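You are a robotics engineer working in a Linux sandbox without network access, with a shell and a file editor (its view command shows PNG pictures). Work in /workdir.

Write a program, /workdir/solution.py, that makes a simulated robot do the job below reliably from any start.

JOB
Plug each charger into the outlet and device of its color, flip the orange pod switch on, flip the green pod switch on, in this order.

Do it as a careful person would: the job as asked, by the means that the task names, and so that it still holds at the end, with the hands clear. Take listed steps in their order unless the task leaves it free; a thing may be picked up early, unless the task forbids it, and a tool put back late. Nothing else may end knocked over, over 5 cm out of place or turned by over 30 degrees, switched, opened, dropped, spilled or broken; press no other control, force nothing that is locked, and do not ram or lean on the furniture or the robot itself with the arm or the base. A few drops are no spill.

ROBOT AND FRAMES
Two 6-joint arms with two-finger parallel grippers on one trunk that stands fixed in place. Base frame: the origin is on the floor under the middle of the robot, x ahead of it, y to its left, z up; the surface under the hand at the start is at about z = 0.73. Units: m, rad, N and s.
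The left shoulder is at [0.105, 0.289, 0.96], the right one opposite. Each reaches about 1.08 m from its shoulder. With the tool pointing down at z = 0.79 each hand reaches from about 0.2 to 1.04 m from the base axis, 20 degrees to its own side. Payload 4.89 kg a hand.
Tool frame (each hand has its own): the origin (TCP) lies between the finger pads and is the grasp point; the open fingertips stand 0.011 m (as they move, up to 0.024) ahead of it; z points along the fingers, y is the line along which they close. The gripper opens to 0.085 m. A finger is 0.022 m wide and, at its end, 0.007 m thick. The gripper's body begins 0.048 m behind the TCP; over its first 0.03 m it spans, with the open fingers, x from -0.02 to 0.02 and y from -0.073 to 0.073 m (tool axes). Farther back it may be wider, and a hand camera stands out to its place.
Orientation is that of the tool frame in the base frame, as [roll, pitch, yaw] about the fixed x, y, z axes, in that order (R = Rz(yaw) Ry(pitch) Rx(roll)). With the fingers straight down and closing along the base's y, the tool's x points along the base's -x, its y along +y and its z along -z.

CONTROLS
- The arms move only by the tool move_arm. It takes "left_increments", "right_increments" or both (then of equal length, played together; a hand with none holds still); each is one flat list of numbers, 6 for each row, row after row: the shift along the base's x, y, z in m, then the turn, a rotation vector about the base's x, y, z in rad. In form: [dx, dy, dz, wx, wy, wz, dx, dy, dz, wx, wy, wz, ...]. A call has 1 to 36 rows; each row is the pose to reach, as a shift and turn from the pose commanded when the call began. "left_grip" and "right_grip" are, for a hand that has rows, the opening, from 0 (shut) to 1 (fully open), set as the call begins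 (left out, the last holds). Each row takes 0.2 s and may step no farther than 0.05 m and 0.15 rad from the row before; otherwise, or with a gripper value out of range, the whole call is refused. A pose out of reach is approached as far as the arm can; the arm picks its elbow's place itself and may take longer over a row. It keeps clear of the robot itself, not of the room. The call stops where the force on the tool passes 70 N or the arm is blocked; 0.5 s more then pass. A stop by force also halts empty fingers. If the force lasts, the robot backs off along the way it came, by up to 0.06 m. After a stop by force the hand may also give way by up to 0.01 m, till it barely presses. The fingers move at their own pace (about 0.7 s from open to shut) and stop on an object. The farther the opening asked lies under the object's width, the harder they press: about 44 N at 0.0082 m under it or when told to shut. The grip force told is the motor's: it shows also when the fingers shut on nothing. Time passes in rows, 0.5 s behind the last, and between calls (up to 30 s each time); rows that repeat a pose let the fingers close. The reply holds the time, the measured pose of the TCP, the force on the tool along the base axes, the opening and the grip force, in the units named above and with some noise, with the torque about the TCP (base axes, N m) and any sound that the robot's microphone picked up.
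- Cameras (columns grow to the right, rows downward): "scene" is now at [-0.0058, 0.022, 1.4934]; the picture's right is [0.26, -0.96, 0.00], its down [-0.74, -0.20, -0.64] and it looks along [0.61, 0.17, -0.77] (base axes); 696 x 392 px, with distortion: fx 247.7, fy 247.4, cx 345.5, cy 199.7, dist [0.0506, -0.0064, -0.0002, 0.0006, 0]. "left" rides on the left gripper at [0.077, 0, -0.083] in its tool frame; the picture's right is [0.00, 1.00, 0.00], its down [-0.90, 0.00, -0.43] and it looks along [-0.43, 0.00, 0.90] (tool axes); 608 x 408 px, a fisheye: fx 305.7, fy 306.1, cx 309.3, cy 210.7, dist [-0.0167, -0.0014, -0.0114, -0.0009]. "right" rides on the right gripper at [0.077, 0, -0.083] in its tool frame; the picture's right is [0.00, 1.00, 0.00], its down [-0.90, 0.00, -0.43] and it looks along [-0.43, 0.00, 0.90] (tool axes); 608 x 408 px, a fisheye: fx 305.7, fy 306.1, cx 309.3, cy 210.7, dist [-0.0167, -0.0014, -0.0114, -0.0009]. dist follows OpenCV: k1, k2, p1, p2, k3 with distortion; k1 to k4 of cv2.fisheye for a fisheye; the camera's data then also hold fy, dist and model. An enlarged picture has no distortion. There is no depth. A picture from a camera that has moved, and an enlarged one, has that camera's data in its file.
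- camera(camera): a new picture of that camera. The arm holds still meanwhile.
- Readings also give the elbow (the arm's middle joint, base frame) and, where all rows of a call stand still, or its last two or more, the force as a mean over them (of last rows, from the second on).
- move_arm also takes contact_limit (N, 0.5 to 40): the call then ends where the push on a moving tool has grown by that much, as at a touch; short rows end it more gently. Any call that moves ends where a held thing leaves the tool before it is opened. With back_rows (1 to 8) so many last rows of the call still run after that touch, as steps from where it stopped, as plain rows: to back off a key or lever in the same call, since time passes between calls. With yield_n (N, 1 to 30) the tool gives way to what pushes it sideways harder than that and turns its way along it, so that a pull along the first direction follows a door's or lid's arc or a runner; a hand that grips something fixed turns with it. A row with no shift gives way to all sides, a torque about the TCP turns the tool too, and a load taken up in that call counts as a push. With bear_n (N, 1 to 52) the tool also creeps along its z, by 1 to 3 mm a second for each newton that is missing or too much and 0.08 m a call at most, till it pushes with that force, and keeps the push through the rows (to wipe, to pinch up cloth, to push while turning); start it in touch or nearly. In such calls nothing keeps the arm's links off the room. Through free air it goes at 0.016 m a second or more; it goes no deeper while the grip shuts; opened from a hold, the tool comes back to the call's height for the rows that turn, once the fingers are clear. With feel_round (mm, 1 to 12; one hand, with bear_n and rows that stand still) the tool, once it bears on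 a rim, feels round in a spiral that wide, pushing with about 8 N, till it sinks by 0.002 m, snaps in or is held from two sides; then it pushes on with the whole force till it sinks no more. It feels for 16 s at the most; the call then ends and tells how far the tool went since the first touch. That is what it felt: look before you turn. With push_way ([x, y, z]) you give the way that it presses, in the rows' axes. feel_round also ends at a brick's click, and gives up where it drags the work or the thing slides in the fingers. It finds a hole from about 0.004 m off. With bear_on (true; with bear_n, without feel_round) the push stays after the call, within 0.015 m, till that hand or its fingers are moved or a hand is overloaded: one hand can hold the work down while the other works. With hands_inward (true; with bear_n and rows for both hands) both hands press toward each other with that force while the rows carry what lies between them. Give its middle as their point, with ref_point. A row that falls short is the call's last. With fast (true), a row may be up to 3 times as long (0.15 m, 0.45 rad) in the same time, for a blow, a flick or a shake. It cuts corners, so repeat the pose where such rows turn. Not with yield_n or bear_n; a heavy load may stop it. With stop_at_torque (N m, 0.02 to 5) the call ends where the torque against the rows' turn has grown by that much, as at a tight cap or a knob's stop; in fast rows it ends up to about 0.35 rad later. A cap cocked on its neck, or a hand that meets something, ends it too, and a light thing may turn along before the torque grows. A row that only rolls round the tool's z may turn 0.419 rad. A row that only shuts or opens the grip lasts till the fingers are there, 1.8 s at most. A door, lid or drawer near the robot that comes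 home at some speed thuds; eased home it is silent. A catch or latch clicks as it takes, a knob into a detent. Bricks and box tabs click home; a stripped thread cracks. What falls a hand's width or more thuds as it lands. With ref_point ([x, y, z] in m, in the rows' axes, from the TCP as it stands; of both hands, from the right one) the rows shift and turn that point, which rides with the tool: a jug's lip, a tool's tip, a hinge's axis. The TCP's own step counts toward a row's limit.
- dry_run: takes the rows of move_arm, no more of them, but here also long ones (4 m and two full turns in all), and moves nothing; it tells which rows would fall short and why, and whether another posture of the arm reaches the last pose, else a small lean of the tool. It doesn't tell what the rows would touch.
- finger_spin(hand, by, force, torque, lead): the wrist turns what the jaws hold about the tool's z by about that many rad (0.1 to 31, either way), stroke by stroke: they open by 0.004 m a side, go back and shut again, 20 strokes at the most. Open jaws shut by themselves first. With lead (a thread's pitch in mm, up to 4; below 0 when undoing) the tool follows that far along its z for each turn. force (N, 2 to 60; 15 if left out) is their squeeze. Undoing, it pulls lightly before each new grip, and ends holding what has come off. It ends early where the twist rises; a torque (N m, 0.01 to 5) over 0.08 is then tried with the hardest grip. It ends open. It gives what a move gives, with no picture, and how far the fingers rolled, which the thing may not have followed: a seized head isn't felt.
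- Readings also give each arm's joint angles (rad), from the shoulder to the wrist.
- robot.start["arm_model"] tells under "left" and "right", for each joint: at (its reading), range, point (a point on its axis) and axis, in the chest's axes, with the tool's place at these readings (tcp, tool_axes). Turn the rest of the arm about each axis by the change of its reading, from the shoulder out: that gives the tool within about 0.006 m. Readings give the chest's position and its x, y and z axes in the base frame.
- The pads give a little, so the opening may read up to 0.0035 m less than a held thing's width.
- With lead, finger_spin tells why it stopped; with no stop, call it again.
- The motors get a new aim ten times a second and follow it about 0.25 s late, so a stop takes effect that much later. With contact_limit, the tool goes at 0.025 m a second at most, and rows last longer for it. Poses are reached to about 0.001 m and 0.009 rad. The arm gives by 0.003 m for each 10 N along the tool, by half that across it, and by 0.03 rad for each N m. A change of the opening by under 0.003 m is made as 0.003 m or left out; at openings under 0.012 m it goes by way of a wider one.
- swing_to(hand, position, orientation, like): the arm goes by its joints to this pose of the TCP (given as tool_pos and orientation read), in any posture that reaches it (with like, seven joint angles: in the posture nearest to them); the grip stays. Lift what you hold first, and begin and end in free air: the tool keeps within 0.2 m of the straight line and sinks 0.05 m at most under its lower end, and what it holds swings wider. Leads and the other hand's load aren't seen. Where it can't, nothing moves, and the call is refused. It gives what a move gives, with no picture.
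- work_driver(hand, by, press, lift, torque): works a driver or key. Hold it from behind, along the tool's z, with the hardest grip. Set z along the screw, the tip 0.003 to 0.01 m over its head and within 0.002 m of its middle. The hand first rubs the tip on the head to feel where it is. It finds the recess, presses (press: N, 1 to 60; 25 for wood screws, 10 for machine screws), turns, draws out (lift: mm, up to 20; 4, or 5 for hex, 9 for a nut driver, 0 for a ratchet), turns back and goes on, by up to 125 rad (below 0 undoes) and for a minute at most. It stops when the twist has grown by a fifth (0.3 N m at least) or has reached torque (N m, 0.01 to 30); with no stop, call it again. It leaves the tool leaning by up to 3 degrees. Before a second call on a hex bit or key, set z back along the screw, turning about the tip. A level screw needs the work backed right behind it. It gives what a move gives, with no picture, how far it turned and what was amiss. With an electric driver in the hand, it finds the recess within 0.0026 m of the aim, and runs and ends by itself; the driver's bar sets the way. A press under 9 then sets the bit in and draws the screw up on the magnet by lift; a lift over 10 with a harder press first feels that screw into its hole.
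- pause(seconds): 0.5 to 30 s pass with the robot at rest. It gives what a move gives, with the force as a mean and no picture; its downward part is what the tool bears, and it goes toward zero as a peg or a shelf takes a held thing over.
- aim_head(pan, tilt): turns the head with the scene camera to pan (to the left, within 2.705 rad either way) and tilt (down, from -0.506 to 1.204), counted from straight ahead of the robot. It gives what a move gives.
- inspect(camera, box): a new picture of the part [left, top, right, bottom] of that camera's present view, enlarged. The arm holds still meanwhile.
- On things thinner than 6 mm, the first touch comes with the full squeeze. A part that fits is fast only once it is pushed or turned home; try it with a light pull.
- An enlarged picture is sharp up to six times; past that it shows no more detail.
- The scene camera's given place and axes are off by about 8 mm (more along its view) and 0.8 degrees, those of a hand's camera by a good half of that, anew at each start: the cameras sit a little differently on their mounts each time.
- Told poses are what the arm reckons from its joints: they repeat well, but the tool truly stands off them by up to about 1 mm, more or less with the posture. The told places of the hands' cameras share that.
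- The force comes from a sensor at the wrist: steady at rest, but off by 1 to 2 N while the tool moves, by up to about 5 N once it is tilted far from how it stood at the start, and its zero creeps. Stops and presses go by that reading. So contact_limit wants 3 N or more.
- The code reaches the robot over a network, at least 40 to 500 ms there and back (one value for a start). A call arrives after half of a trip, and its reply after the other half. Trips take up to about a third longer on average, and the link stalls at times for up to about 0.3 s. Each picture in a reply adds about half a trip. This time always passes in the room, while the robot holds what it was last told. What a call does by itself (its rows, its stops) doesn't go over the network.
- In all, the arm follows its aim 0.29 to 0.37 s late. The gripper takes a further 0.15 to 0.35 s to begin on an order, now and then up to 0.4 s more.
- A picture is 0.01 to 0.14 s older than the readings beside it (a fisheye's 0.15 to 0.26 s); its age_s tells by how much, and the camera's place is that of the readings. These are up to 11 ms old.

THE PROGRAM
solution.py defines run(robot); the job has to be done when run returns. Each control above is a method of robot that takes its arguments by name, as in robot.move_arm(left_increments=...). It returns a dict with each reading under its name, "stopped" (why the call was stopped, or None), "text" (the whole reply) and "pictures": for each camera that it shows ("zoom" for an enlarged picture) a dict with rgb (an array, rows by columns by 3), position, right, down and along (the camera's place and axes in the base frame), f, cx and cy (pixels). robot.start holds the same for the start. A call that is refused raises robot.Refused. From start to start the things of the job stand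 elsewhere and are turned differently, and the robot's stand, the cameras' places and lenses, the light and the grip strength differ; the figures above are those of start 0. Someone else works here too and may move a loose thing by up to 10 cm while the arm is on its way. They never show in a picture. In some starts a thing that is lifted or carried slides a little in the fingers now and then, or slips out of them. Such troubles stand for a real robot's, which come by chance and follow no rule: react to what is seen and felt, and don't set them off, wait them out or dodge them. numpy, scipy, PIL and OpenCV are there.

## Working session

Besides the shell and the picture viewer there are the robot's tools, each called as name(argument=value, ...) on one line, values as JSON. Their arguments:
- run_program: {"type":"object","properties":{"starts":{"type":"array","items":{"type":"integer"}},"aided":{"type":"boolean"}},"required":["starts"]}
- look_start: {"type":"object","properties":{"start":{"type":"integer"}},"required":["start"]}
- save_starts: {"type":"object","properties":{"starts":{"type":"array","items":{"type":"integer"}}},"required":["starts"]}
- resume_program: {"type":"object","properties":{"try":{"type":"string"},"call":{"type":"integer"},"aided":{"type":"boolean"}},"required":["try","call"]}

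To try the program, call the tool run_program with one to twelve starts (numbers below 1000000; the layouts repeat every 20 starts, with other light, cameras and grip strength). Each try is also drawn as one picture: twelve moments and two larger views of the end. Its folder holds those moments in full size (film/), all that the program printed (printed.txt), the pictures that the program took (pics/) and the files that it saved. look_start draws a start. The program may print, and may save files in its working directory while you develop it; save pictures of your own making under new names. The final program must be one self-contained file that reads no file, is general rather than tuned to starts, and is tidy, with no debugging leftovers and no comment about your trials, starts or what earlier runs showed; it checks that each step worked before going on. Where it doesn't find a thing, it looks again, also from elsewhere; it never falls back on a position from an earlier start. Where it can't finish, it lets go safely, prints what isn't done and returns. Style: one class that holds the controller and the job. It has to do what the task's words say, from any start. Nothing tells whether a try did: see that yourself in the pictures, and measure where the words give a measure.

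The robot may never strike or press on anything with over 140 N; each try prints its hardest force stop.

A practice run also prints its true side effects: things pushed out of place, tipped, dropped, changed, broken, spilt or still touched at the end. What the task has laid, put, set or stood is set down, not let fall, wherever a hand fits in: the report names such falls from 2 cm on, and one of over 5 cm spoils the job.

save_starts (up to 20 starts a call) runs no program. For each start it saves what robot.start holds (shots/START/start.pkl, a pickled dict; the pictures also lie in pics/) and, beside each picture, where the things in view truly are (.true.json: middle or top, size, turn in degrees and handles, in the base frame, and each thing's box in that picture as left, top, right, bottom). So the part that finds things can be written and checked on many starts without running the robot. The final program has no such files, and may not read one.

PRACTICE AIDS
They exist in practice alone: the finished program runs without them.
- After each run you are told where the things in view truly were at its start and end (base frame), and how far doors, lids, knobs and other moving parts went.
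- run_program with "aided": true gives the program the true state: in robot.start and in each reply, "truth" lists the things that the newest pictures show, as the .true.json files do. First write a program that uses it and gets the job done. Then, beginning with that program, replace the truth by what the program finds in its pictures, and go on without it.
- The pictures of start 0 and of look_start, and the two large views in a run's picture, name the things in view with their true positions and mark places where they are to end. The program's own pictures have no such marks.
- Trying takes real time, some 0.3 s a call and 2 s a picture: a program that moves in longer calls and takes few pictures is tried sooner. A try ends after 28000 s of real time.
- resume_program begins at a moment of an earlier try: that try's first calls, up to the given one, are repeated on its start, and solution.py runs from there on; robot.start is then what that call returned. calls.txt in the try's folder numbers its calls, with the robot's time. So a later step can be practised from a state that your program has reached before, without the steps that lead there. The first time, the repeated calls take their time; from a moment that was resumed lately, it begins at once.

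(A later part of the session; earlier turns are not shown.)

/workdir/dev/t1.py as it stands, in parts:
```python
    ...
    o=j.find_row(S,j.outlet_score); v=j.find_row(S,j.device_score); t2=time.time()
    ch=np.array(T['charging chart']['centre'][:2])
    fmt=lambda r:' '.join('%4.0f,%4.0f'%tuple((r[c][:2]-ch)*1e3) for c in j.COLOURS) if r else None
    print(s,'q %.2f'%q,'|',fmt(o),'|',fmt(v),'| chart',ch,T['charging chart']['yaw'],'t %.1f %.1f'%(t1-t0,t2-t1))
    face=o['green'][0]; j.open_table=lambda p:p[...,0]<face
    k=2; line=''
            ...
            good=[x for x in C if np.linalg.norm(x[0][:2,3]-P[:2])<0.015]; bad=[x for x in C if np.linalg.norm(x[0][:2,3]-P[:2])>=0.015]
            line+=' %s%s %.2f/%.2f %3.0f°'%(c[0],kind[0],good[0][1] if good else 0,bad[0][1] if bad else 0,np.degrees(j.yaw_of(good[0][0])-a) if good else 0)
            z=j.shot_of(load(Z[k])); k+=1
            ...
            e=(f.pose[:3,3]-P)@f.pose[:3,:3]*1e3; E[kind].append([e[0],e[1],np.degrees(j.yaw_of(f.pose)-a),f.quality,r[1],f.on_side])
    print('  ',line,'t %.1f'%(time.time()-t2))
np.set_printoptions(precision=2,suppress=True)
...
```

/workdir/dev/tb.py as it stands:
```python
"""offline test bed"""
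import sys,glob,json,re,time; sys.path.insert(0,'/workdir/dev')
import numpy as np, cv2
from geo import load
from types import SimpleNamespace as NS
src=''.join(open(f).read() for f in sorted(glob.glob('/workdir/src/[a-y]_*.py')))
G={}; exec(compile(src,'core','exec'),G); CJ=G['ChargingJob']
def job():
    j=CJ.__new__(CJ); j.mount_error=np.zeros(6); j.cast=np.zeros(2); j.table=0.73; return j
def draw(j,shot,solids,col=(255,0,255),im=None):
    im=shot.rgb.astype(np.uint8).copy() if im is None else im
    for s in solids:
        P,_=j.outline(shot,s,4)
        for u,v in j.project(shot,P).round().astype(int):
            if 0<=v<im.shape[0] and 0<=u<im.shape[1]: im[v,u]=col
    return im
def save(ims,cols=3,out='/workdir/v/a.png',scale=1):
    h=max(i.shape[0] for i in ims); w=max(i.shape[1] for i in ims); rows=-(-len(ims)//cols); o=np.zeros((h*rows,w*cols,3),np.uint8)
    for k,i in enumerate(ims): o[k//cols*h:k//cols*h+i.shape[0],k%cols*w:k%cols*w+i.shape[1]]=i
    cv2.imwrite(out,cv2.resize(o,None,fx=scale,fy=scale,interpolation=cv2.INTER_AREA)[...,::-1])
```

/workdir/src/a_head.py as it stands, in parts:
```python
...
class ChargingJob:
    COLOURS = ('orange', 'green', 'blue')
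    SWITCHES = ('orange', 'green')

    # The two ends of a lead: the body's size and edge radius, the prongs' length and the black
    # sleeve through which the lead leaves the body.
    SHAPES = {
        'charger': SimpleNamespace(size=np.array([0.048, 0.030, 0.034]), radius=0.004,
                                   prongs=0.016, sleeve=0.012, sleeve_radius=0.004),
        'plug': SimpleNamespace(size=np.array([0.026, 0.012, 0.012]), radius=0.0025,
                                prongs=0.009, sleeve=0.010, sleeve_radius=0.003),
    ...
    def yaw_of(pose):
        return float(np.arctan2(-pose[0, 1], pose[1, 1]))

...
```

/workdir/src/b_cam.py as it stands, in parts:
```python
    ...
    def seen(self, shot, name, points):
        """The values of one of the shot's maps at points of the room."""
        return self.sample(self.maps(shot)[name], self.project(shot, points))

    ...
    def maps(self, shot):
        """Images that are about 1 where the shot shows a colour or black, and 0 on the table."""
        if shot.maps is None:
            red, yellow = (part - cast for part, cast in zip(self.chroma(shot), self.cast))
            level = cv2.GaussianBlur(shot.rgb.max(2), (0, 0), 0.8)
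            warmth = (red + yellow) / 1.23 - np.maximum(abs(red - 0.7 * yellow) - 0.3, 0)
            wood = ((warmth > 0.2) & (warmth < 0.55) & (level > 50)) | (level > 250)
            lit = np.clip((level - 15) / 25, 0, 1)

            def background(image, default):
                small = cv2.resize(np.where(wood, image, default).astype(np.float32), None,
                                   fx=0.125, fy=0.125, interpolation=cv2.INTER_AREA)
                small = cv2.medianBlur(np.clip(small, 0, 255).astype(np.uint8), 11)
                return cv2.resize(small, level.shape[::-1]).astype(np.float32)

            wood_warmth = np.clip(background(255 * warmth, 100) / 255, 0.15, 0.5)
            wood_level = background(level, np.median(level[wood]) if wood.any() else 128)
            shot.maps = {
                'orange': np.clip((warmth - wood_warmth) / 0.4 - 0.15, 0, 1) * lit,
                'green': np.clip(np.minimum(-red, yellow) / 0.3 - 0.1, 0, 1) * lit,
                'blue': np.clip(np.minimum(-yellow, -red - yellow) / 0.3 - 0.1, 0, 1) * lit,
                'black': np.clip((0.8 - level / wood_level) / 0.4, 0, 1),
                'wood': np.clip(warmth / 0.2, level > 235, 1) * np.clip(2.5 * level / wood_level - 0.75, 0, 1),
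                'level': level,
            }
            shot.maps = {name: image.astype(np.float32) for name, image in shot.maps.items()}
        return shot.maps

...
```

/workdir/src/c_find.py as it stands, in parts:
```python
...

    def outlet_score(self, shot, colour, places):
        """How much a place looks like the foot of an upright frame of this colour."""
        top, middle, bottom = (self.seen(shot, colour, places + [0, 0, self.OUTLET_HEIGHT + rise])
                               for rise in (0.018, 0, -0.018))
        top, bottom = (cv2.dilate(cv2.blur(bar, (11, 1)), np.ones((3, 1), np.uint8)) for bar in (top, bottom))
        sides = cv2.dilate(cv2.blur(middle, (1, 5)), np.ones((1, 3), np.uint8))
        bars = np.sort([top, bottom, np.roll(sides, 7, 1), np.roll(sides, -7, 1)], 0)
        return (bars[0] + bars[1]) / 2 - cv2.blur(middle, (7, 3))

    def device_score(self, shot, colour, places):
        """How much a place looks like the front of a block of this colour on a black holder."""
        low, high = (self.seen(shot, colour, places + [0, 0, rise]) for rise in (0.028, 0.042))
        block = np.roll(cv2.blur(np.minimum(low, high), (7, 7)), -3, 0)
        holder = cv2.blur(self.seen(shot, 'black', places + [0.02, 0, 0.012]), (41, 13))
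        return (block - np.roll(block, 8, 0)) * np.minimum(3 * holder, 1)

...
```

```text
left -> [0.712 0.556 0.83 ] at [0.7115, 0.5562, 0.8299] [-3.14, 0.0, -1.988] F [0.5, 0.4, 0.3] T [-0.04, 0.08, 0.0] w 0.0467 None []
left -> [0.533 0.062 0.815] at [0.5329, 0.0627, 0.8155] [-3.138, -0.002, 1.918] F [0.2, 0.3, 0.1] T [-0.06, 0.05, -0.01] w 0.0279 None []
left -> [0.613 0.196 0.815] at [0.6125, 0.1967, 0.8151] [-3.14, 0.003, 1.658] F [-0.1, -0.5, 0.0] T [0.07, -0.02, 0.0] w 0.0279 None []
left -> [0.662 0.052 0.815] at [0.6622, 0.0521, 0.8151] [3.138, -0.002, 1.78] F [0.3, 0.5, 0.3] T [-0.08, 0.06, 0.01] w 0.0279 None []

start 33: the program ran to its end; ended at 41 s after 29 calls; force stops 0; side effects: none; picture: runs/007_start33/film.png
truly, at the start (base frame, m): orange charger lead middle [0.664, 0.14, 0.735]; orange charger middle [0.676, 0.4, 0.747], turned -18.0 degrees; orange charger plug middle [0.68, -0.106, 0.736], turned -162.0 degrees; green charger lead middle [0.595, 0.328, 0.733]; green charger middle [0.567, 0.574, 0.747], turned -6.0 degrees; green charger plug middle [0.669, 0.103, 0.736], turned -150.0 degrees; blue charger lead middle [0.463, 0.271, 0.733]; blue charger middle [0.476, 0.507, 0.747], turned -16.0 degrees; blue charger plug middle [0.498, 0.049, 0.736], turned -160.0 degrees; yellow gear middle [0.624, -0.242, 0.752], turned -90.0 degrees; receiver module middle [0.678, -0.25, 0.755], turned -90.0 degrees; white gear middle [0.624, -0.31, 0.752], turned -90.0 degrees; battery pack middle [0.678, -0.31, 0.756], turned -90.0 degrees; drive housing middle [0.525, -0.32, 0.751], turned -90.0 degrees
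truly, at the end (base frame, m): orange charger lead middle [0.664, 0.14, 0.735]; orange charger middle [0.676, 0.4, 0.747], turned -18.0 degrees; orange charger plug middle [0.68, -0.106, 0.736], turned -162.0 degrees; green charger lead middle [0.595, 0.328, 0.733]; green charger middle [0.567, 0.574, 0.747], turned -6.0 degrees; green charger plug middle [0.669, 0.103, 0.736], turned -150.0 degrees; blue charger lead middle [0.463, 0.271, 0.733]; blue charger middle [0.476, 0.507, 0.747], turned -16.0 degrees; blue charger plug middle [0.498, 0.049, 0.736], turned -160.0 degrees; receiver module middle [0.678, -0.25, 0.755], turned -90.0 degrees; yellow gear middle [0.624, -0.242, 0.752], turned -90.0 degrees; battery pack middle [0.678, -0.31, 0.756], turned -90.0 degrees; white gear middle [0.624, -0.31, 0.752], turned -90.0 degrees; drive motor middle [0.678, -0.37, 0.755], turned -90.0 degrees; drive housing middle [0.525, -0.32, 0.751], turned -90.0 degrees; red shaft gear middle [0.624, -0.378, 0.77], turned -90.0 degrees
truly, parts that move: red mailer right inner wall turns from 90 (shut) to 0 (open) degrees: 0 at the start, 0 to 0 on the way, 0 at the end
right -> [ 0.42 -0.55  1.1 ] at [0.4195, -0.5501, 1.0997] [3.138, 0.002, 3.142] F [0.5, 0.6, 0.4] T [-0.09, 0.08, 0.0] w 0.0852 None []
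left -> [0.3781 0.55   0.9935] at [0.3784, 0.5505, 0.9932] [-3.14, 0.302, 3.141] F [-0.7, -0.5, -0.4] T [0.08, -0.12, 0.02] w 0.0852 None []
left -> [0.6181 0.55   0.9935] at [0.6182, 0.5497, 0.9929] [-3.14, 0.3, 3.142] F [0.0, -0.5, -0.7] T [0.05, -0.02, 0.0] w 0.0852 None []
left -> [0.6181 0.3    0.9935] at [0.6179, 0.2998, 0.9934] [3.141, 0.302, -3.142] F [-0.5, 0.3, -0.7] T [-0.06, -0.09, -0.02] w 0.0852 None []
left -> [0.6181 0.05   0.9935] at [0.6177, 0.0497, 0.9934] [3.141, 0.302, -3.142] F [-0.2, 0.2, -1.3] T [-0.03, -0.1, -0.01] w 0.0852 None []
left -> [0.3781 0.05   0.9935] at [0.3783, 0.0506, 0.9936] [3.141, 0.302, -3.142] F [-0.4, -0.4, -0.9] T [0.05, -0.09, 0.01] w 0.0852 None []
left -> [0.3781 0.3    0.9935] at [0.3777, 0.2998, 0.9934] [-3.14, 0.302, -3.142] F [-0.7, -0.7, -1.1] T [0.09, -0.15, 0.01] w 0.0852 None []
left -> [0.36 0.3  0.85] at [0.3598, 0.2995, 0.8502] [3.138, 0.002, 3.14] F [-0.2, -0.1, -0.3] T [0.01, -0.03, 0.01] w 0.0852 None []
left -> [0.36 0.3  0.85] at [0.3598, 0.2995, 0.8503] [3.138, 0.002, 3.14] F [-0.1, 0.0, -0.2] T [-0.01, -0.02, 0.0] w 0.028 None []
left -> [0.476 0.507 0.83 ] at [0.4756, 0.5069, 0.8301] [3.14, 0.002, -1.85] F [-0.1, -0.8, -1.0] T [0.11, -0.02, -0.01] w 0.0472 None []
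left -> [0.567 0.574 0.83 ] at [0.5672, 0.5738, 0.8298] [3.136, 0.0, -1.676] F [-0.4, -0.7, -0.1] T [0.1, -0.07, -0.01] w 0.0472 None []
left -> [0.676 0.4   0.83 ] at [0.6759, 0.3997, 0.8296] [-3.138, 0.0, -1.885] F [0.1, -0.8, -0.6] T [0.11, 0.03, -0.01] w 0.0472 None []
left -> [0.498 0.049 0.815] at [0.4977, 0.0494, 0.815] [3.138, -0.002, 1.923] F [0.6, -0.3, -0.6] T [0.02, 0.08, -0.01] w 0.028 None []
left -> [0.669 0.103 0.815] at [0.6686, 0.1031, 0.8149] [3.14, 0.003, 2.094] F [-0.4, -0.3, -1.2] T [0.04, -0.08, -0.01] w 0.028 None []
left -> [ 0.68  -0.106  0.815] at [0.6796, -0.1056, 0.8146] [3.14, 0.002, 1.888] F [0.5, -0.6, -1.0] T [0.09, 0.06, -0.01] w 0.028 None []

start 34: the program ran to its end; ended at 40 s after 29 calls; force stops 0; side effects: none; picture: runs/007_start34/film.png
truly, at the start (base frame, m): orange charger lead middle [0.64, 0.319, 0.733]; orange charger middle [0.673, 0.577, 0.747], turned -20.0 degrees; orange charger plug middle [0.657, 0.071, 0.736], turned -164.0 degrees; green charger lead middle [0.558, 0.284, 0.733]; green charger middle [0.581, 0.531, 0.747], turned -18.0 degrees; green charger plug middle [0.585, 0.049, 0.736], turned -162.0 degrees; blue charger lead middle [0.468, 0.159, 0.733]; blue charger middle [0.46, 0.395, 0.747], turned -10.0 degrees; blue charger plug middle [0.524, -0.059, 0.736], turned -154.0 degrees; yellow gear middle [0.624, -0.242, 0.752], turned -90.0 degrees; receiver module middle [0.678, -0.25, 0.755], turned -90.0 degrees; white gear middle [0.624, -0.31, 0.752], turned -90.0 degrees; drive housing middle [0.525, -0.32, 0.751], turned -90.0 degrees; battery pack middle [0.678, -0.31, 0.756], turned -90.0 degrees; red shaft gear middle [0.624, -0.378, 0.77], turned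 -90.0 degrees; drive motor middle [0.678, -0.37, 0.755], turned -90.0 degrees
truly, at the end (base frame, m): orange charger lead middle [0.64, 0.319, 0.733]; orange charger middle [0.673, 0.577, 0.747], turned -20.0 degrees; orange charger plug middle [0.657, 0.071, 0.736], turned -164.0 degrees; green charger lead middle [0.558, 0.284, 0.733]; green charger middle [0.581, 0.531, 0.747], turned -18.0 degrees; green charger plug middle [0.585, 0.049, 0.736], turned -162.0 degrees; blue charger lead middle [0.468, 0.159, 0.733]; blue charger middle [0.46, 0.395, 0.747], turned -10.0 degrees; blue charger plug middle [0.524, -0.059, 0.736], turned -154.0 degrees; charging chart middle [0.897, 0.267, 0.863], turned -90.0 degrees; yellow gear middle [0.624, -0.242, 0.752], turned -90.0 degrees; receiver module middle [0.678, -0.25, 0.755], turned -90.0 degrees; battery pack middle [0.678, -0.31, 0.756], turned -90.0 degrees; white gear middle [0.624, -0.31, 0.752], turned -90.0 degrees; drive housing middle [0.525, -0.32, 0.751], turned -90.0 degrees; red shaft gear middle [0.624, -0.378, 0.77], turned -90.0 degrees
truly, parts that move: red mailer right inner wall turns from 90 (shut) to 0 (open) degrees: 0 at the start, 0 to 0 on the way, 0 at the end
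right -> [ 0.42 -0.55  1.1 ] at [0.42, -0.5498, 1.0995] [3.136, 0.004, -3.142] F [0.0, 0.0, 0.3] T [-0.02, -0.02, 0.0] w 0.0853 None []
left -> [0.3781 0.55   0.9935] at [0.3781, 0.55, 0.9934] [-3.14, 0.302, -3.136] F [0.2, -0.8, 0.2] T [0.11, 0.02, 0.03] w 0.0853 None []
left -> [0.6181 0.55   0.9935] at [0.618, 0.5501, 0.9933] [-3.14, 0.302, -3.136] F [-0.4, -0.2, 0.2] T [0.02, -0.05, 0.01] w 0.0853 None []
left -> [0.6181 0.3    0.9935] at [0.6181, 0.3001, 0.9938] [-3.138, 0.302, -3.136] F [-0.3, -0.4, 0.3] T [0.05, -0.02, 0.01] w 0.0853 None []
left -> [0.6181 0.05   0.9935] at [0.6178, 0.0499, 0.9933] [3.14, 0.302, 3.14] F [-0.3, -0.3, -0.1] T [0.04, -0.04, 0.02] w 0.0853 None []
left -> [0.3781 0.05   0.9935] at [0.3778, 0.05, 0.9938] [3.141, 0.302, 3.14] F [0.0, -0.3, 0.2] T [0.05, 0.01, 0.02] w 0.0853 None []
left -> [0.3781 0.3    0.9935] at [0.3777, 0.3002, 0.9929] [3.14, 0.302, 3.14] F [-0.6, -0.8, 0.3] T [0.1, -0.09, 0.03] w 0.0853 None []
left -> [0.36 0.3  0.85] at [0.3593, 0.3, 0.85] [-3.138, 0.002, 3.14] F [0.2, 0.2, 0.1] T [-0.04, 0.02, 0.0] w 0.0853 None []
left -> [0.36 0.3  0.85] at [0.3593, 0.3, 0.8501] [3.142, 0.002, 3.14] F [0.2, 0.2, 0.5] T [-0.03, 0.02, 0.0] w 0.0275 None []
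left -> [0.46  0.395 0.83 ] at [0.4604, 0.3952, 0.8295] [-3.141, 0.002, -1.745] F [0.2, -0.6, -0.2] T [0.08, 0.02, 0.0] w 0.0467 None []
left -> [0.581 0.531 0.83 ] at [0.5804, 0.5308, 0.8295] [-3.14, -0.002, -1.882] F [-0.1, 0.1, -0.2] T [-0.02, -0.02, -0.02] w 0.0467 None []
left -> [0.673 0.577 0.83 ] at [0.6726, 0.5778, 0.8298] [3.141, -0.003, -1.915] F [-0.6, 0.2, -0.4] T [-0.03, -0.09, 0.0] w 0.0467 None []
left -> [ 0.524 -0.059  0.815] at [0.5237, -0.0585, 0.8148] [3.138, 0.002, 2.025] F [0.0, 0.8, 0.0] T [-0.1, 0.0, -0.01] w 0.0275 None []
left -> [0.585 0.049 0.815] at [0.5846, 0.0491, 0.8153] [3.141, -0.003, 1.886] F [-0.1, -0.5, 0.0] T [0.06, -0.03, -0.01] w 0.0275 None []
left -> [0.657 0.071 0.815] at [0.6571, 0.0715, 0.8144] [3.14, -0.005, 1.852] F [-0.1, -0.1, 0.1] T [0.01, -0.01, 0.0] w 0.0275 None []

start 35: the program ran to its end; ended at 48 s after 29 calls; force stops 0; side effects: none; picture: runs/007_start35/film.png
truly, at the start (base frame, m): orange charger lead middle [0.654, 0.172, 0.734]; orange charger middle [0.693, 0.428, 0.747], turned -25.0 degrees; orange charger plug middle [0.635, -0.075, 0.736], turned -169.0 degrees; green charger lead middle [0.647, 0.281, 0.733]; green charger middle [0.698, 0.524, 0.747], turned -24.0 degrees; green charger plug middle [0.646, 0.044, 0.736], turned -168.0 degrees; blue charger lead middle [0.516, 0.276, 0.733]; blue charger middle [0.542, 0.511, 0.747], turned -19.0 degrees; blue charger plug middle [0.541, 0.053, 0.736], turned -163.0 degrees; yellow gear middle [0.674, -0.242, 0.752], turned -90.0 degrees; drive housing middle [0.575, -0.32, 0.751], turned -90.0 degrees; receiver module middle [0.728, -0.25, 0.755], turned -90.0 degrees; white gear middle [0.674, -0.31, 0.752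], turned -90.0 degrees
truly, at the end (base frame, m): orange charger lead middle [0.654, 0.172, 0.734]; orange charger middle [0.693, 0.428, 0.747], turned -25.0 degrees; orange charger plug middle [0.635, -0.075, 0.736], turned -169.0 degrees; green charger lead middle [0.647, 0.281, 0.733]; green charger middle [0.698, 0.524, 0.747], turned -24.0 degrees; green charger plug middle [0.646, 0.044, 0.736], turned -168.0 degrees; blue charger lead middle [0.516, 0.276, 0.733]; blue charger middle [0.542, 0.511, 0.747], turned -19.0 degrees; blue charger plug middle [0.541, 0.053, 0.736], turned -163.0 degrees; yellow gear middle [0.674, -0.242, 0.752], turned -90.0 degrees; receiver module middle [0.728, -0.25, 0.755], turned -90.0 degrees; white gear middle [0.674, -0.31, 0.752], turned -90.0 degrees; battery pack middle [0.728, -0.31, 0.756], turned -90.0 degrees; drive housing middle [0.575, -0.32, 0.751], turned -90.0 degrees; red shaft gear middle [0.674, -0.378, 0.77], turned -90.0 degrees; drive motor middle [0.728, -0.37, 0.755], turned -90.0 degrees
truly, parts that move: red mailer right inner wall turns from 90 (shut) to 0 (open) degrees: 0 at the start, 0 to 0 on the way, 0 at the end
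right -> [ 0.42 -0.55  1.1 ] at [0.4196, -0.5499, 1.1004] [3.138, 0.002, -3.142] F [0.7, 0.7, -0.4] T [-0.1, 0.12, -0.01] w 0.0852 None []
left -> [0.3781 0.55   0.9935] at [0.378, 0.5505, 0.9937] [-3.141, 0.295, 3.14] F [0.1, 0.0, -0.1] T [0.03, 0.02, -0.01] w 0.0852 None []
left -> [0.6181 0.55   0.9935] at [0.6179, 0.5499, 0.993] [-3.14, 0.302, 3.14] F [-0.8, 0.6, -0.5] T [-0.06, -0.11, -0.02] w 0.0852 None []
left -> [0.6181 0.3    0.9935] at [0.6179, 0.2998, 0.9928] [-3.142, 0.304, 3.14] F [-0.8, 0.2, 0.2] T [0.01, -0.07, -0.01] w 0.0852 None []
left -> [0.6181 0.05   0.9935] at [0.6174, 0.0503, 0.9933] [-3.142, 0.304, 3.14] F [-0.8, 0.3, -0.7] T [-0.01, -0.13, 0.0] w 0.0852 None []
left -> [0.3781 0.05   0.9935] at [0.378, 0.0503, 0.9933] [-3.142, 0.304, 3.14] F [-0.7, 0.0, -0.1] T [0.03, -0.08, 0.01] w 0.0852 None []
left -> [0.3781 0.3    0.9935] at [0.3782, 0.2997, 0.9937] [-3.14, 0.304, 3.14] F [-0.6, -0.2, -0.6] T [0.05, -0.1, 0.01] w 0.0852 None []
left -> [0.36 0.3  0.85] at [0.3597, 0.3, 0.8499] [3.142, 0.002, 3.14] F [0.1, -0.4, 0.3] T [0.07, 0.03, -0.01] w 0.0852 None []
left -> [0.36 0.3  0.85] at [0.3596, 0.3, 0.8498] [3.142, 0.002, 3.14] F [0.0, -0.5, 0.3] T [0.08, 0.01, 0.0] w 0.0285 None []
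left -> [0.542 0.511 0.83 ] at [0.5411, 0.5113, 0.8297] [3.141, 0.005, -1.897] F [0.3, -0.4, 0.7] T [0.05, 0.04, -0.01] w 0.0471 None []
left -> [0.698 0.524 0.83 ] at [0.6978, 0.5239, 0.8301] [-3.142, 0.0, -1.988] F [0.8, 0.7, 0.2] T [-0.09, 0.1, -0.01] w 0.0471 None []
left -> [0.693 0.428 0.83 ] at [0.6925, 0.4278, 0.8296] [-3.141, 0.003, -2.003] F [0.5, -0.2, 0.1] T [0.03, 0.06, 0.0] w 0.0471 None []
left -> [0.541 0.053 0.815] at [0.5407, 0.0533, 0.8152] [3.14, -0.002, 1.871] F [0.7, 0.7, -0.4] T [-0.08, 0.11, 0.0] w 0.0285 None []
left -> [0.646 0.044 0.815] at [0.6455, 0.0444, 0.8151] [-3.14, 0.003, 1.784] F [0.1, 0.6, -1.1] T [-0.08, 0.0, 0.0] w 0.0285 None []
left -> [ 0.635 -0.075  0.815] at [0.6346, -0.0752, 0.815] [-3.14, 0.002, 1.766] F [0.1, 0.7, -0.4] T [-0.09, 0.03, -0.01] w 0.0285 None []

start 36: the program ran to its end; ended at 55 s after 29 calls; force stops 0; side effects: none; picture: runs/007_start36/film.png
truly, at the start (base frame, m): orange charger lead middle [0.673, 0.285, 0.734]; orange charger middle [0.722, 0.541, 0.747], turned -23.0 degrees; orange charger plug middle [0.681, 0.036, 0.736], turned -167.0 degrees; green charger lead middle [0.663, 0.375, 0.733]; green charger middle [0.655, 0.622, 0.747], turned -10.0 degrees; green charger plug middle [0.725, 0.146, 0.736], turned -155.0 degrees; blue charger lead middle [0.503, 0.291, 0.733]; blue charger middle [0.553, 0.522, 0.747], turned -24.0 degrees; blue charger plug middle [0.505, 0.066, 0.736], turned -168.0 degrees; yellow gear middle [0.674, -0.192, 0.752], turned -90.0 degrees; receiver module middle [0.728, -0.2, 0.755], turned -90.0 degrees; white gear middle [0.674, -0.26, 0.752], turned -90.0 degrees; drive housing middle [0.575, -0.27, 0.751], turned -90.0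 degrees; battery pack middle [0.728, -0.26, 0.756], turned -90.0 degrees; red shaft gear middle [0.674, -0.328, 0.77], turned -90.0 degrees
truly, at the end (base frame, m): orange charger lead middle [0.673, 0.285, 0.734]; orange charger middle [0.722, 0.541, 0.747], turned -23.0 degrees; orange charger plug middle [0.681, 0.036, 0.736], turned -167.0 degrees; green charger lead middle [0.663, 0.375, 0.733]; green charger middle [0.655, 0.622, 0.747], turned -10.0 degrees; green charger plug middle [0.725, 0.146, 0.736], turned -155.0 degrees; blue charger lead middle [0.503, 0.291, 0.733]; blue charger middle [0.553, 0.522, 0.747], turned -24.0 degrees; blue charger plug middle [0.505, 0.066, 0.736], turned -168.0 degrees; yellow gear middle [0.674, -0.192, 0.752], turned -90.0 degrees; receiver module middle [0.728, -0.2, 0.755], turned -90.0 degrees; white gear middle [0.674, -0.26, 0.752], turned -90.0 degrees; battery pack middle [0.728, -0.26, 0.756], turned -90.0 degrees; drive housing middle [0.575, -0.27, 0.751], turned -90.0 degrees; drive motor middle [0.728, -0.32, 0.755], turned -90.0 degrees; red shaft gear middle [0.674, -0.328, 0.77], turned -90.0 degrees
truly, parts that move: red mailer right inner wall turns from 90 (shut) to 0 (open) degrees: 0 at the start, 0 to 0 on the way, 0 at the end; red mailer right front ear turns from 90 (shut) to 0 (open) degrees: -0 at the start, -0 to -0 on the way, -0 at the end
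right -> [ 0.42 -0.55  1.1 ] at [0.4195, -0.5497, 1.0998] [3.138, 0.002, 3.141] F [0.4, 0.2, 0.8] T [-0.03, 0.07, 0.01] w 0.0852 None []
left -> [0.3781 0.55   0.9935] at [0.378, 0.5495, 0.9938] [-3.14, 0.3, -3.14] F [-0.2, 0.0, -0.6] T [-0.01, -0.07, 0.01] w 0.0852 None []
left -> [0.6181 0.55   0.9935] at [0.6176, 0.5498, 0.993] [-3.14, 0.3, 3.141] F [-0.3, 0.1, -0.8] T [-0.02, -0.08, -0.01] w 0.0852 None []
left -> [0.6181 0.3    0.9935] at [0.6182, 0.3001, 0.9937] [3.141, 0.3, -3.14] F [-0.3, 0.4, -0.4] T [-0.07, -0.06, -0.01] w 0.0852 None []
left -> [0.6181 0.05   0.9935] at [0.6184, 0.0501, 0.9935] [3.141, 0.3, 3.141] F [-0.5, 0.4, -1.0] T [-0.06, -0.11, -0.01] w 0.0852 None []
left -> [0.3781 0.05   0.9935] at [0.378, 0.0504, 0.9935] [3.141, 0.3, 3.141] F [0.0, 0.4, -0.8] T [-0.06, -0.05, -0.01] w 0.0852 None []
left -> [0.3781 0.3    0.9935] at [0.3779, 0.3, 0.9937] [3.141, 0.3, 3.141] F [-0.1, -0.1, -0.8] T [0.0, -0.06, 0.01] w 0.0852 None []
left -> [0.36 0.3  0.85] at [0.3595, 0.3002, 0.8496] [-3.141, 0.002, 3.141] F [0.2, 0.0, 0.0] T [0.0, 0.03, 0.0] w 0.0852 None []
left -> [0.36 0.3  0.85] at [0.3595, 0.3001, 0.8496] [-3.141, 0.002, 3.141] F [0.4, 0.0, -0.3] T [-0.01, 0.05, 0.01] w 0.0284 None []
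left -> [0.553 0.522 0.83 ] at [0.5529, 0.5223, 0.8297] [3.14, -0.002, -1.99] F [-0.5, -0.4, -0.3] T [0.05, -0.08, 0.0] w 0.0464 None []
left -> [0.655 0.622 0.83 ] at [0.6549, 0.6224, 0.8301] [-3.14, 0.0, -1.747] F [-0.1, -0.3, -0.5] T [0.03, -0.02, 0.0] w 0.0464 None []
left -> [0.722 0.541 0.83 ] at [0.7216, 0.5407, 0.83] [3.14, 0.0, -1.972] F [-0.2, 0.4, -0.4] T [-0.06, -0.02, 0.0] w 0.0464 None []
left -> [0.505 0.066 0.815] at [0.5049, 0.066, 0.8152] [-3.142, -0.001, 1.782] F [0.1, 0.1, -0.5] T [-0.01, 0.02, -0.01] w 0.0284 None []
left -> [0.725 0.146 0.815] at [0.7249, 0.1465, 0.8146] [3.14, 0.0, 2.009] F [0.2, 0.2, -0.2] T [-0.04, 0.03, 0.0] w 0.0284 None []
left -> [0.681 0.036 0.815] at [0.6811, 0.0358, 0.8153] [3.14, 0.0, 1.796] F [0.2, 0.3, -0.5] T [-0.04, 0.04, 0.0] w 0.0284 None []

start 37: the program ran to its end; ended at 41 s after 29 calls; force stops 0; side effects: none; picture: runs/007_start37/film.png
truly, at the start (base frame, m): orange charger lead middle [0.644, 0.201, 0.733]; orange charger middle [0.65, 0.461, 0.747], turned -14.0 degrees; orange charger plug middle [0.687, -0.044, 0.736], turned -158.0 degrees; green charger lead middle [0.557, 0.25, 0.733]; green charger middle [0.58, 0.497, 0.747], turned -18.0 degrees; green charger plug middle [0.583, 0.015, 0.736], turned -162.0 degrees; blue charger lead middle [0.43, 0.231, 0.733]; blue charger middle [0.507, 0.455, 0.747], turned -31.0 degrees; blue charger plug middle [0.405, 0.008, 0.736], turned -175.0 degrees; charging chart middle [0.893, 0.254, 0.863], turned -89.0 degrees; yellow gear middle [0.624, -0.242, 0.752], turned -90.0 degrees
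truly, at the end (base frame, m): orange charger lead middle [0.644, 0.201, 0.733]; orange charger middle [0.65, 0.461, 0.747], turned -14.0 degrees; orange charger plug middle [0.687, -0.044, 0.736], turned -158.0 degrees; green charger lead middle [0.557, 0.25, 0.733]; green charger middle [0.58, 0.497, 0.747], turned -18.0 degrees; green charger plug middle [0.583, 0.015, 0.736], turned -162.0 degrees; blue charger lead middle [0.43, 0.231, 0.733]; blue charger middle [0.507, 0.455, 0.747], turned -31.0 degrees; blue charger plug middle [0.405, 0.008, 0.736], turned -175.0 degrees; receiver module middle [0.678, -0.25, 0.755], turned -90.0 degrees; yellow gear middle [0.624, -0.242, 0.752], turned -90.0 degrees; battery pack middle [0.678, -0.31, 0.756], turned -90.0 degrees; white gear middle [0.624, -0.31, 0.752], turned -90.0 degrees; drive housing middle [0.525, -0.32, 0.751], turned -90.0 degrees; drive motor middle [0.678, -0.37, 0.755], turned -90.0 degrees; red shaft gear middle [0.624, -0.378, 0.77], turned -90.0 degrees
truly, parts that move: red mailer right inner wall turns from 90 (shut) to 0 (open) degrees: 0 at the start, 0 to 0 on the way, 0 at the end
right -> [ 0.42 -0.55  1.1 ] at [0.4195, -0.5498, 1.1003] [3.138, 0.0, 3.142] F [0.0, 0.1, 0.5] T [-0.01, 0.03, 0.0] w 0.0851 None []
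left -> [0.3781 0.55   0.9935] at [0.3778, 0.5495, 0.9933] [3.14, 0.297, -3.138] F [-1.1, 0.2, 0.7] T [-0.02, -0.11, -0.02] w 0.0851 None []
left -> [0.6181 0.55   0.9935] at [0.6187, 0.5495, 0.9934] [3.14, 0.297, -3.138] F [-1.5, 0.6, 0.7] T [-0.09, -0.18, -0.04] w 0.0851 None []
left -> [0.6181 0.3    0.9935] at [0.6183, 0.2997, 0.9935] [3.14, 0.297, -3.138] F [-1.5, 0.6, 0.7] T [-0.07, -0.17, -0.04] w 0.0851 None []
left -> [0.6181 0.05   0.9935] at [0.6183, 0.0499, 0.9936] [3.14, 0.295, -3.138] F [-0.9, 1.1, 0.5] T [-0.14, -0.1, -0.05] w 0.0851 None []
left -> [0.3781 0.05   0.9935] at [0.3782, 0.0499, 0.9933] [3.141, 0.3, -3.14] F [-1.4, 0.3, 0.0] T [-0.02, -0.19, -0.02] w 0.0851 None []
left -> [0.3781 0.3    0.9935] at [0.378, 0.2993, 0.9933] [-3.14, 0.3, -3.14] F [-1.2, -0.2, 0.9] T [0.04, -0.15, 0.01] w 0.0851 None []
left -> [0.36 0.3  0.85] at [0.3596, 0.2998, 0.85] [-3.141, 0.002, -3.14] F [-0.4, -0.1, -0.3] T [0.03, -0.06, 0.01] w 0.0851 None []
left -> [0.36 0.3  0.85] at [0.3596, 0.2998, 0.8501] [-3.141, 0.002, -3.14] F [-0.7, 0.0, -0.2] T [0.0, -0.1, 0.0] w 0.0276 None []
left -> [0.507 0.455 0.83 ] at [0.5071, 0.4549, 0.8299] [3.138, 0.0, -2.114] F [-1.3, -0.3, -0.1] T [0.05, -0.19, -0.01] w 0.0467 None []
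left -> [0.58  0.497 0.83 ] at [0.5802, 0.4971, 0.83] [3.138, -0.002, -1.883] F [-1.0, -0.1, 0.4] T [0.02, -0.15, 0.0] w 0.0467 None []
left -> [0.65  0.461 0.83 ] at [0.6501, 0.4606, 0.83] [3.14, 0.0, -1.819] F [-0.5, 0.5, 0.1] T [-0.07, -0.06, -0.01] w 0.0467 None []
left -> [0.405 0.008 0.815] at [0.4044, 0.0078, 0.8152] [3.14, 0.002, 1.656] F [-0.5, 0.1, 0.1] T [-0.01, -0.06, 0.01] w 0.0276 None []
left -> [0.583 0.015 0.815] at [0.5836, 0.0146, 0.815] [-3.14, -0.004, 1.885] F [-0.6, 0.0, 0.2] T [0.01, -0.09, -0.01] w 0.0276 None []
left -> [ 0.687 -0.044  0.815] at [0.687, -0.0443, 0.815] [3.137, 0.002, 1.951] F [-1.4, -0.2, 0.7] T [0.01, -0.2, 0.0] w 0.0276 None []

start 38: the program ran to its end; ended at 57 s after 29 calls; force stops 0; side effects: none; picture: runs/007_start38/film.png
truly, at the start (base frame, m): orange charger lead middle [0.651, 0.232, 0.733]; orange charger middle [0.679, 0.49, 0.747], turned -19.0 degrees; orange charger plug middle [0.673, -0.016, 0.736], turned -163.0 degrees; green charger lead middle [0.604, 0.283, 0.733]; green charger middle [0.589, 0.531, 0.747], turned -9.0 degrees; green charger plug middle [0.668, 0.055, 0.736], turned -153.0 degrees; blue charger lead middle [0.429, 0.136, 0.733]; blue charger middle [0.465, 0.37, 0.747], turned -21.0 degrees; blue charger plug middle [0.444, -0.088, 0.736], turned -165.0 degrees; yellow gear middle [0.624, -0.242, 0.752], turned -90.0 degrees; receiver module middle [0.678, -0.25, 0.755], turned -90.0 degrees; white gear middle [0.624, -0.31, 0.752], turned -90.0 degrees; battery pack middle [0.678, -0.31, 0.756], turned -90.0 degrees; drive housing middle [0.525, -0.32, 0.751], turned -90.0 degrees; red shaft gear middle [0.624, -0.378, 0.77], turned -90.0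 degrees
truly, at the end (base frame, m): orange charger lead middle [0.651, 0.232, 0.733]; orange charger middle [0.679, 0.49, 0.747], turned -19.0 degrees; orange charger plug middle [0.673, -0.016, 0.736], turned -163.0 degrees; green charger lead middle [0.604, 0.283, 0.733]; green charger middle [0.589, 0.531, 0.747], turned -9.0 degrees; green charger plug middle [0.668, 0.055, 0.736], turned -153.0 degrees; blue charger lead middle [0.429, 0.136, 0.733]; blue charger middle [0.465, 0.37, 0.747], turned -21.0 degrees; blue charger plug middle [0.444, -0.088, 0.736], turned -165.0 degrees; yellow gear middle [0.624, -0.242, 0.752], turned -90.0 degrees; receiver module middle [0.678, -0.25, 0.755], turned -90.0 degrees; battery pack middle [0.678, -0.31, 0.756], turned -90.0 degrees; white gear middle [0.624, -0.31, 0.752], turned -90.0 degrees; drive housing middle [0.525, -0.32, 0.751], turned -90.0 degrees; charging chart middle [0.904, 0.26, 0.863], turned -90.0 degrees; drive motor middle [0.678, -0.37, 0.755], turned -90.0 degrees
truly, parts that move: red mailer right inner wall turns from 90 (shut) to 0 (open) degrees: 0 at the start, 0 to 0 on the way, 0 at the end
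right -> [ 0.42 -0.55  1.1 ] at [0.4198, -0.5496, 1.0997] [3.136, 0.002, 3.14] F [0.0, 0.2, -0.3] T [-0.02, 0.01, 0.02] w 0.0851 None []
left -> [0.3781 0.55   0.9935] at [0.378, 0.5499, 0.9939] [3.14, 0.297, 3.136] F [-0.7, 0.1, 0.2] T [-0.01, -0.11, 0.03] w 0.0851 None []
left -> [0.6181 0.55   0.9935] at [0.6187, 0.55, 0.9931] [3.14, 0.297, 3.136] F [-0.6, 0.0, -0.7] T [0.0, -0.13, 0.01] w 0.0851 None []
left -> [0.6181 0.3    0.9935] at [0.6183, 0.3002, 0.9937] [-3.14, 0.298, 3.14] F [-0.9, -0.3, -0.6] T [0.05, -0.16, 0.03] w 0.0851 None []
left -> [0.6181 0.05   0.9935] at [0.6176, 0.05, 0.9934] [-3.138, 0.298, 3.14] F [-0.6, 0.0, -0.2] T [0.02, -0.11, 0.03] w 0.0851 None []
left -> [0.3781 0.05   0.9935] at [0.3782, 0.0506, 0.9936] [-3.138, 0.298, 3.14] F [0.5, -0.6, -1.0] T [0.1, 0.01, 0.05] w 0.0851 None []
left -> [0.3781 0.3    0.9935] at [0.3781, 0.3003, 0.9937] [-3.138, 0.298, 3.14] F [-0.7, -0.3, -1.2] T [0.03, -0.18, 0.03] w 0.0851 None []
left -> [0.36 0.3  0.85] at [0.3596, 0.3005, 0.8501] [-3.141, 0.003, 3.14] F [0.1, 0.3, 0.0] T [-0.03, 0.0, 0.03] w 0.0851 None []
left -> [0.36 0.3  0.85] at [0.3596, 0.3005, 0.8502] [-3.141, 0.003, 3.14] F [-0.3, 0.1, -0.3] T [0.0, -0.06, 0.02] w 0.028 None []
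left -> [0.465 0.37  0.83 ] at [0.4649, 0.3701, 0.8296] [3.141, -0.004, -1.939] F [-0.8, 0.2, 0.1] T [-0.03, -0.15, 0.01] w 0.0469 None []
left -> [0.589 0.531 0.83 ] at [0.5888, 0.5309, 0.8298] [3.141, -0.004, -1.73] F [-0.2, 0.2, -0.4] T [-0.01, -0.06, 0.02] w 0.0469 None []
left -> [0.679 0.49  0.83 ] at [0.6789, 0.4899, 0.83] [-3.14, 0.002, -1.901] F [-0.6, 0.2, -1.0] T [-0.02, -0.13, 0.0] w 0.0469 None []
left -> [ 0.444 -0.088  0.815] at [0.4438, -0.0878, 0.8153] [-3.138, -0.002, 1.831] F [0.5, 0.7, 0.2] T [-0.12, 0.07, 0.01] w 0.028 None []
left -> [0.668 0.055 0.815] at [0.6677, 0.0558, 0.8148] [3.14, 0.0, 2.044] F [-1.1, -0.4, 0.3] T [0.05, -0.18, 0.01] w 0.028 None []
left -> [ 0.673 -0.016  0.815] at [0.6726, -0.0159, 0.815] [3.142, -0.002, 1.867] F [-0.6, 0.8, 0.4] T [-0.12, -0.08, 0.01] w 0.028 None []

start 39: the program ran to its end; ended at 40 s after 29 calls; force stops 0; side effects: none; picture: runs/007_start39/film.png
truly, at the start (base frame, m): orange charger lead middle [0.583, 0.16, 0.734]; orange charger middle [0.644, 0.413, 0.747], turned -25.0 degrees; orange charger plug middle [0.577, -0.088, 0.736], turned -170.0 degrees; green charger lead middle [0.623, 0.303, 0.733]; green charger middle [0.623, 0.551, 0.747], turned -13.0 degrees; green charger plug middle [0.669, 0.071, 0.736], turned -157.0 degrees; blue charger lead middle [0.461, 0.147, 0.733]; blue charger middle [0.443, 0.383, 0.747], turned -8.0 degrees; blue charger plug middle [0.526, -0.068, 0.736], turned -152.0 degrees
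truly, at the end (base frame, m): orange charger lead middle [0.583, 0.16, 0.734]; orange charger middle [0.644, 0.413, 0.747], turned -25.0 degrees; orange charger plug middle [0.577, -0.088, 0.736], turned -170.0 degrees; green charger lead middle [0.623, 0.303, 0.733]; green charger middle [0.623, 0.551, 0.747], turned -13.0 degrees; green charger plug middle [0.669, 0.071, 0.736], turned -157.0 degrees; blue charger lead middle [0.461, 0.147, 0.733]; blue charger middle [0.443, 0.383, 0.747], turned -8.0 degrees; blue charger plug middle [0.526, -0.068, 0.736], turned -152.0 degrees; yellow gear middle [0.624, -0.242, 0.752], turned -90.0 degrees; receiver module middle [0.678, -0.25, 0.755], turned -90.0 degrees; white gear middle [0.624, -0.31, 0.752], turned -90.0 degrees; drive housing middle [0.525, -0.32, 0.751], turned -90.0 degrees; battery pack middle [0.678, -0.31, 0.756], turned -90.0 degrees; red shaft gear middle [0.624, -0.378, 0.77], turned -90.0 degrees; drive motor middle [0.678, -0.37, 0.755], turned -90.0 degrees
truly, parts that move: red mailer right inner wall turns from 90 (shut) to 0 (open) degrees: 0 at the start, 0 to 0 on the way, 0 at the end
right -> [ 0.42 -0.55  1.1 ] at [0.4201, -0.5497, 1.0995] [3.138, 0.002, 3.142] F [-0.5, 0.2, -0.2] T [-0.03, -0.05, 0.0] w 0.0852 None []
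left -> [0.3781 0.55   0.9935] at [0.3783, 0.5503, 0.9935] [3.14, 0.302, -3.14] F [0.3, 0.8, 0.0] T [-0.09, 0.06, -0.02] w 0.0852 None []
left -> [0.6181 0.55   0.9935] at [0.6184, 0.55, 0.9933] [3.14, 0.302, -3.14] F [0.2, 0.9, 0.0] T [-0.12, 0.03, 0.0] w 0.0852 None []
left -> [0.6181 0.3    0.9935] at [0.6177, 0.3, 0.9937] [3.138, 0.302, -3.14] F [-0.3, 0.9, -0.2] T [-0.13, -0.02, -0.04] w 0.0852 None []
left -> [0.6181 0.05   0.9935] at [0.6174, 0.0502, 0.9937] [3.138, 0.302, -3.141] F [-0.1, 1.0, 0.2] T [-0.15, 0.02, -0.05] w 0.0852 None []
left -> [0.3781 0.05   0.9935] at [0.3778, 0.0505, 0.9937] [-3.141, 0.3, -3.14] F [0.0, 0.7, 0.5] T [-0.08, 0.05, -0.03] w 0.0852 None []
left -> [0.3781 0.3    0.9935] at [0.3782, 0.3, 0.9937] [-3.14, 0.299, -3.14] F [-0.2, 0.3, 0.3] T [-0.03, 0.0, -0.01] w 0.0852 None []
left -> [0.36 0.3  0.85] at [0.3594, 0.3001, 0.8499] [3.14, 0.0, -3.14] F [0.5, -0.5, 0.0] T [0.07, 0.06, 0.01] w 0.0852 None []
left -> [0.36 0.3  0.85] at [0.3593, 0.3001, 0.85] [3.14, 0.0, -3.14] F [0.5, 0.1, 0.3] T [-0.01, 0.05, 0.0] w 0.0283 None []
left -> [0.443 0.383 0.83 ] at [0.443, 0.3832, 0.8297] [3.142, -0.002, -1.707] F [0.2, -0.1, -0.3] T [0.01, 0.03, 0.0] w 0.0464 None []
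left -> [0.623 0.551 0.83 ] at [0.6229, 0.5515, 0.8299] [3.138, -0.003, -1.796] F [0.1, -0.4, 0.3] T [0.07, 0.01, 0.0] w 0.0464 None []
left -> [0.644 0.413 0.83 ] at [0.6434, 0.4136, 0.8298] [3.14, -0.005, -2.005] F [0.1, -0.2, 0.1] T [0.02, 0.02, 0.01] w 0.0464 None []
left -> [ 0.526 -0.068  0.815] at [0.526, -0.0677, 0.8152] [3.14, 0.003, 2.061] F [0.2, -0.1, 0.2] T [0.02, 0.06, -0.01] w 0.0283 None []
left -> [0.669 0.071 0.815] at [0.669, 0.0713, 0.8151] [-3.138, -0.002, 1.976] F [0.2, -0.1, 0.4] T [0.02, 0.03, -0.01] w 0.0283 None []
left -> [ 0.577 -0.088  0.815] at [0.5768, -0.0877, 0.8148] [3.138, 0.004, 1.745] F [0.1, -0.2, 0.4] T [0.03, 0.02, 0.01] w 0.0283 None []
```

```bash
cd /workdir/src; python3 - <<'E'
s=open('c_find.py').read()
a=s.index("    def outlet_score"); b=s.index("    def device_score")
s=s[:a]+'''    def outlet_score(self, shot, colour, places):
        """How much a place looks like the foot of an upright frame of this colour on white."""
        def tint(rise):
            return self.seen(shot, 'chroma', places + [0, 0, self.OUTLET_HEIGHT + rise])

        top, middle, bottom = (tint(rise) @ np.float32(self.HUES[colour]) for rise in (0.018, 0, -0.018))
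        top, bottom = (cv2.dilate(cv2.blur(bar, (11, 1)), np.ones((3, 1), np.uint8)) for bar in (top, bottom))
        sides = cv2.dilate(cv2.blur(middle, (1, 5)), np.ones((1, 3), np.uint8))
        bars = np.sort([top, bottom, np.roll(sides, 7, 1), np.roll(sides, -7, 1)], 0)
        white = np.exp(-(cv2.blur(np.linalg.norm(tint(0), axis=-1), (7, 3)) / 0.25) ** 2)
        return 4 * white * ((bars[0] + bars[1]) / 2 - cv2.blur(middle, (7, 3)))

'''+s[b:]
open('c_find.py','w').write(s)
s=open('b_cam.py').read()
s=s.replace("                'level': level,\n","                'level': level,\n                'chroma': np.stack([red, yellow], -1) * lit[..., None],\n")
open('b_cam.py','w').write(s)
s=open('a_head.py').read()
s=s.replace("    SWITCHES =","    HUES = {'orange': (0.63, 0.78), 'green': (-0.75, 0.65), 'blue': (-0.77, -0.64)}\n    SWITCHES =")
open('a_head.py','w').write(s)
E
cd ../dev; python3 - <<'E'
s=open('t1.py').read()
s=s.replace("ch=np.array(T['charging chart']['centre'][:2])","ch=np.array(T['yellow gear']['centre'][:2])+[0.096,0.242]")
s=s.replace(""",'| chart',ch,T['charging chart']['yaw'],'t %.1f %.1f'%(t1-t0,t2-t1))""",",end=' ')")
s=s.replace("face=o['green'][0]; j.open_table=lambda p:p[...,0]<face","face=ch[0]; j.open_table=lambda p:p[...,0]<face-0.005")
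s=s.replace("line+=' %s%s %.2f/%.2f %3.0f°'%(c[0],kind[0],good[0][1] if good else 0,bad[0][1] if bad else 0,np.degrees(j.yaw_of(good[0][0])-a) if good else 0)",
"""g=good[0][1] if good else 0; b=bad[0][1] if bad else 0; dy=np.degrees(j.yaw_of(good[0][0])-a) if good else 0
            if g<b+0.25 or abs(dy)>10: line+=' %s%s %.2f/%.2f %3.0f° %s'%(c[0],kind[0],g,b,dy,np.round((bad[0][0][:2,3]-ch)*1e3) if bad else '')""")
s=s.replace("print('  ',line,'t %.1f'%(time.time()-t2))","print(line)")
open('t1.py','w').write(s)
E
python3 t1.py $(seq 20 39)
```

```text
20 q 0.94 |    6, 539    6, 452    3, 365 |    9, 188    9, 107   -3,  35  op 0.83/0.90   1° [-61. 458.]
21 q 0.95 |    3, 537    3, 453    3, 366 |    6, 186    6,  96   -3,  30  op 0.81/0.91  -4° [-63. 422.]
22 q 0.96 |    3, 537    3, 450    3, 366 |    6, 186    6, 105   -3,  27  op 0.99/0.96  -4° [-71. 454.]
23 q 0.96 |   -3, 530    0, 452    0, 365 |    6, 185    6, 107   -6,  29  op 1.24/1.00  -3° [-71. 563.]
24 q 0.99 |   -1, 537    2, 453   -1, 369 |    8, 183    8, 102  -10,   6  op 0.54/0.83   1° [-94. 429.]
25 q 0.94 |    3, 536    3, 449    3, 362 |    9, 185    6, 107   -3,  29  op 1.16/0.94  -2° [-76. 455.]
26 q 0.93 |    6, 536    6, 449    6, 362 |   12, 182   12, 104    0,  29 
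27 q 0.96 |    3, 541    3, 454    0, 361 |    6, 187    6, 103   -6,  28  op 0.75/0.90 -15° [-59. 395.]
28 q 0.95 |    8, 540    5, 453    5, 366 |   11, 180   11,  99   -4,  27  op 1.02/1.00   0° [-58. 518.]
29 q 0.92 |    3, 539    3, 452    3, 365 |    9, 185    9, 107   -3,  29 
30 q 0.94 |    3, 539    0, 452    0, 368 |    6, 188    6, 107   -3,  32  op 1.07/0.94  -4° [-62. 480.]
31 q 0.98 |    0, 539   -3, 449    0, 368 |    6, 188    6, 107   -6,  32 
32 q 0.97 |   -5, 529    1, 454   -2, 361 |    4, 184    4, 103   -8,  28 
33 q 0.96 |    3, 539    3, 449    0, 362 |    9, 188    9,  98   -3,  29  gp 0.70/0.64   7° [-157.  588.] op 0.99/0.76  -3° [-49. 412.]
34 q 0.94 |    6, 536    6, 449    6, 362 |    9, 185    9, 104    0,  26 
35 q 0.99 |   -8, 530   -2, 446   -2, 365 |    4, 185    4,  98  -11,  29 
36 q 0.96 |    1, 537   -5, 447   -2, 366 |    4, 186    4,  99   -8,  27 
37 q 0.96 |    0, 533    0, 455    0, 368 |    6, 188    6, 107   -3,  32 
38 q 0.93 |    3, 539    0, 449    0, 365 |    6, 188    6, 107   -3,  29  op 1.11/0.86  -2° [-53. 478.]
39 q 0.94 |    0, 539    3, 446    0, 365 |    6, 188    6, 107   -3,  32  bp 0.89/0.76   2° [-284.  392.]
charger mean [0.27 0.03 0.02 0.88 1.7  0.  ] sd [0.69 0.55 0.36 0.09 0.05 0.  ] min [-1.62 -1.29 -0.71  0.72  1.56  0.  ] max [1.57 1.21 0.93 0.99 1.75 0.  ]
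plug mean [ 0.24 -0.13  0.14  0.95  1.62  0.  ] sd [0.87 0.56 0.33 0.09 0.16 0.  ] min [-1.35 -1.86 -0.57  0.59  0.93  0.  ] max [2.14 1.12 1.15 1.   1.75 0.  ]
```

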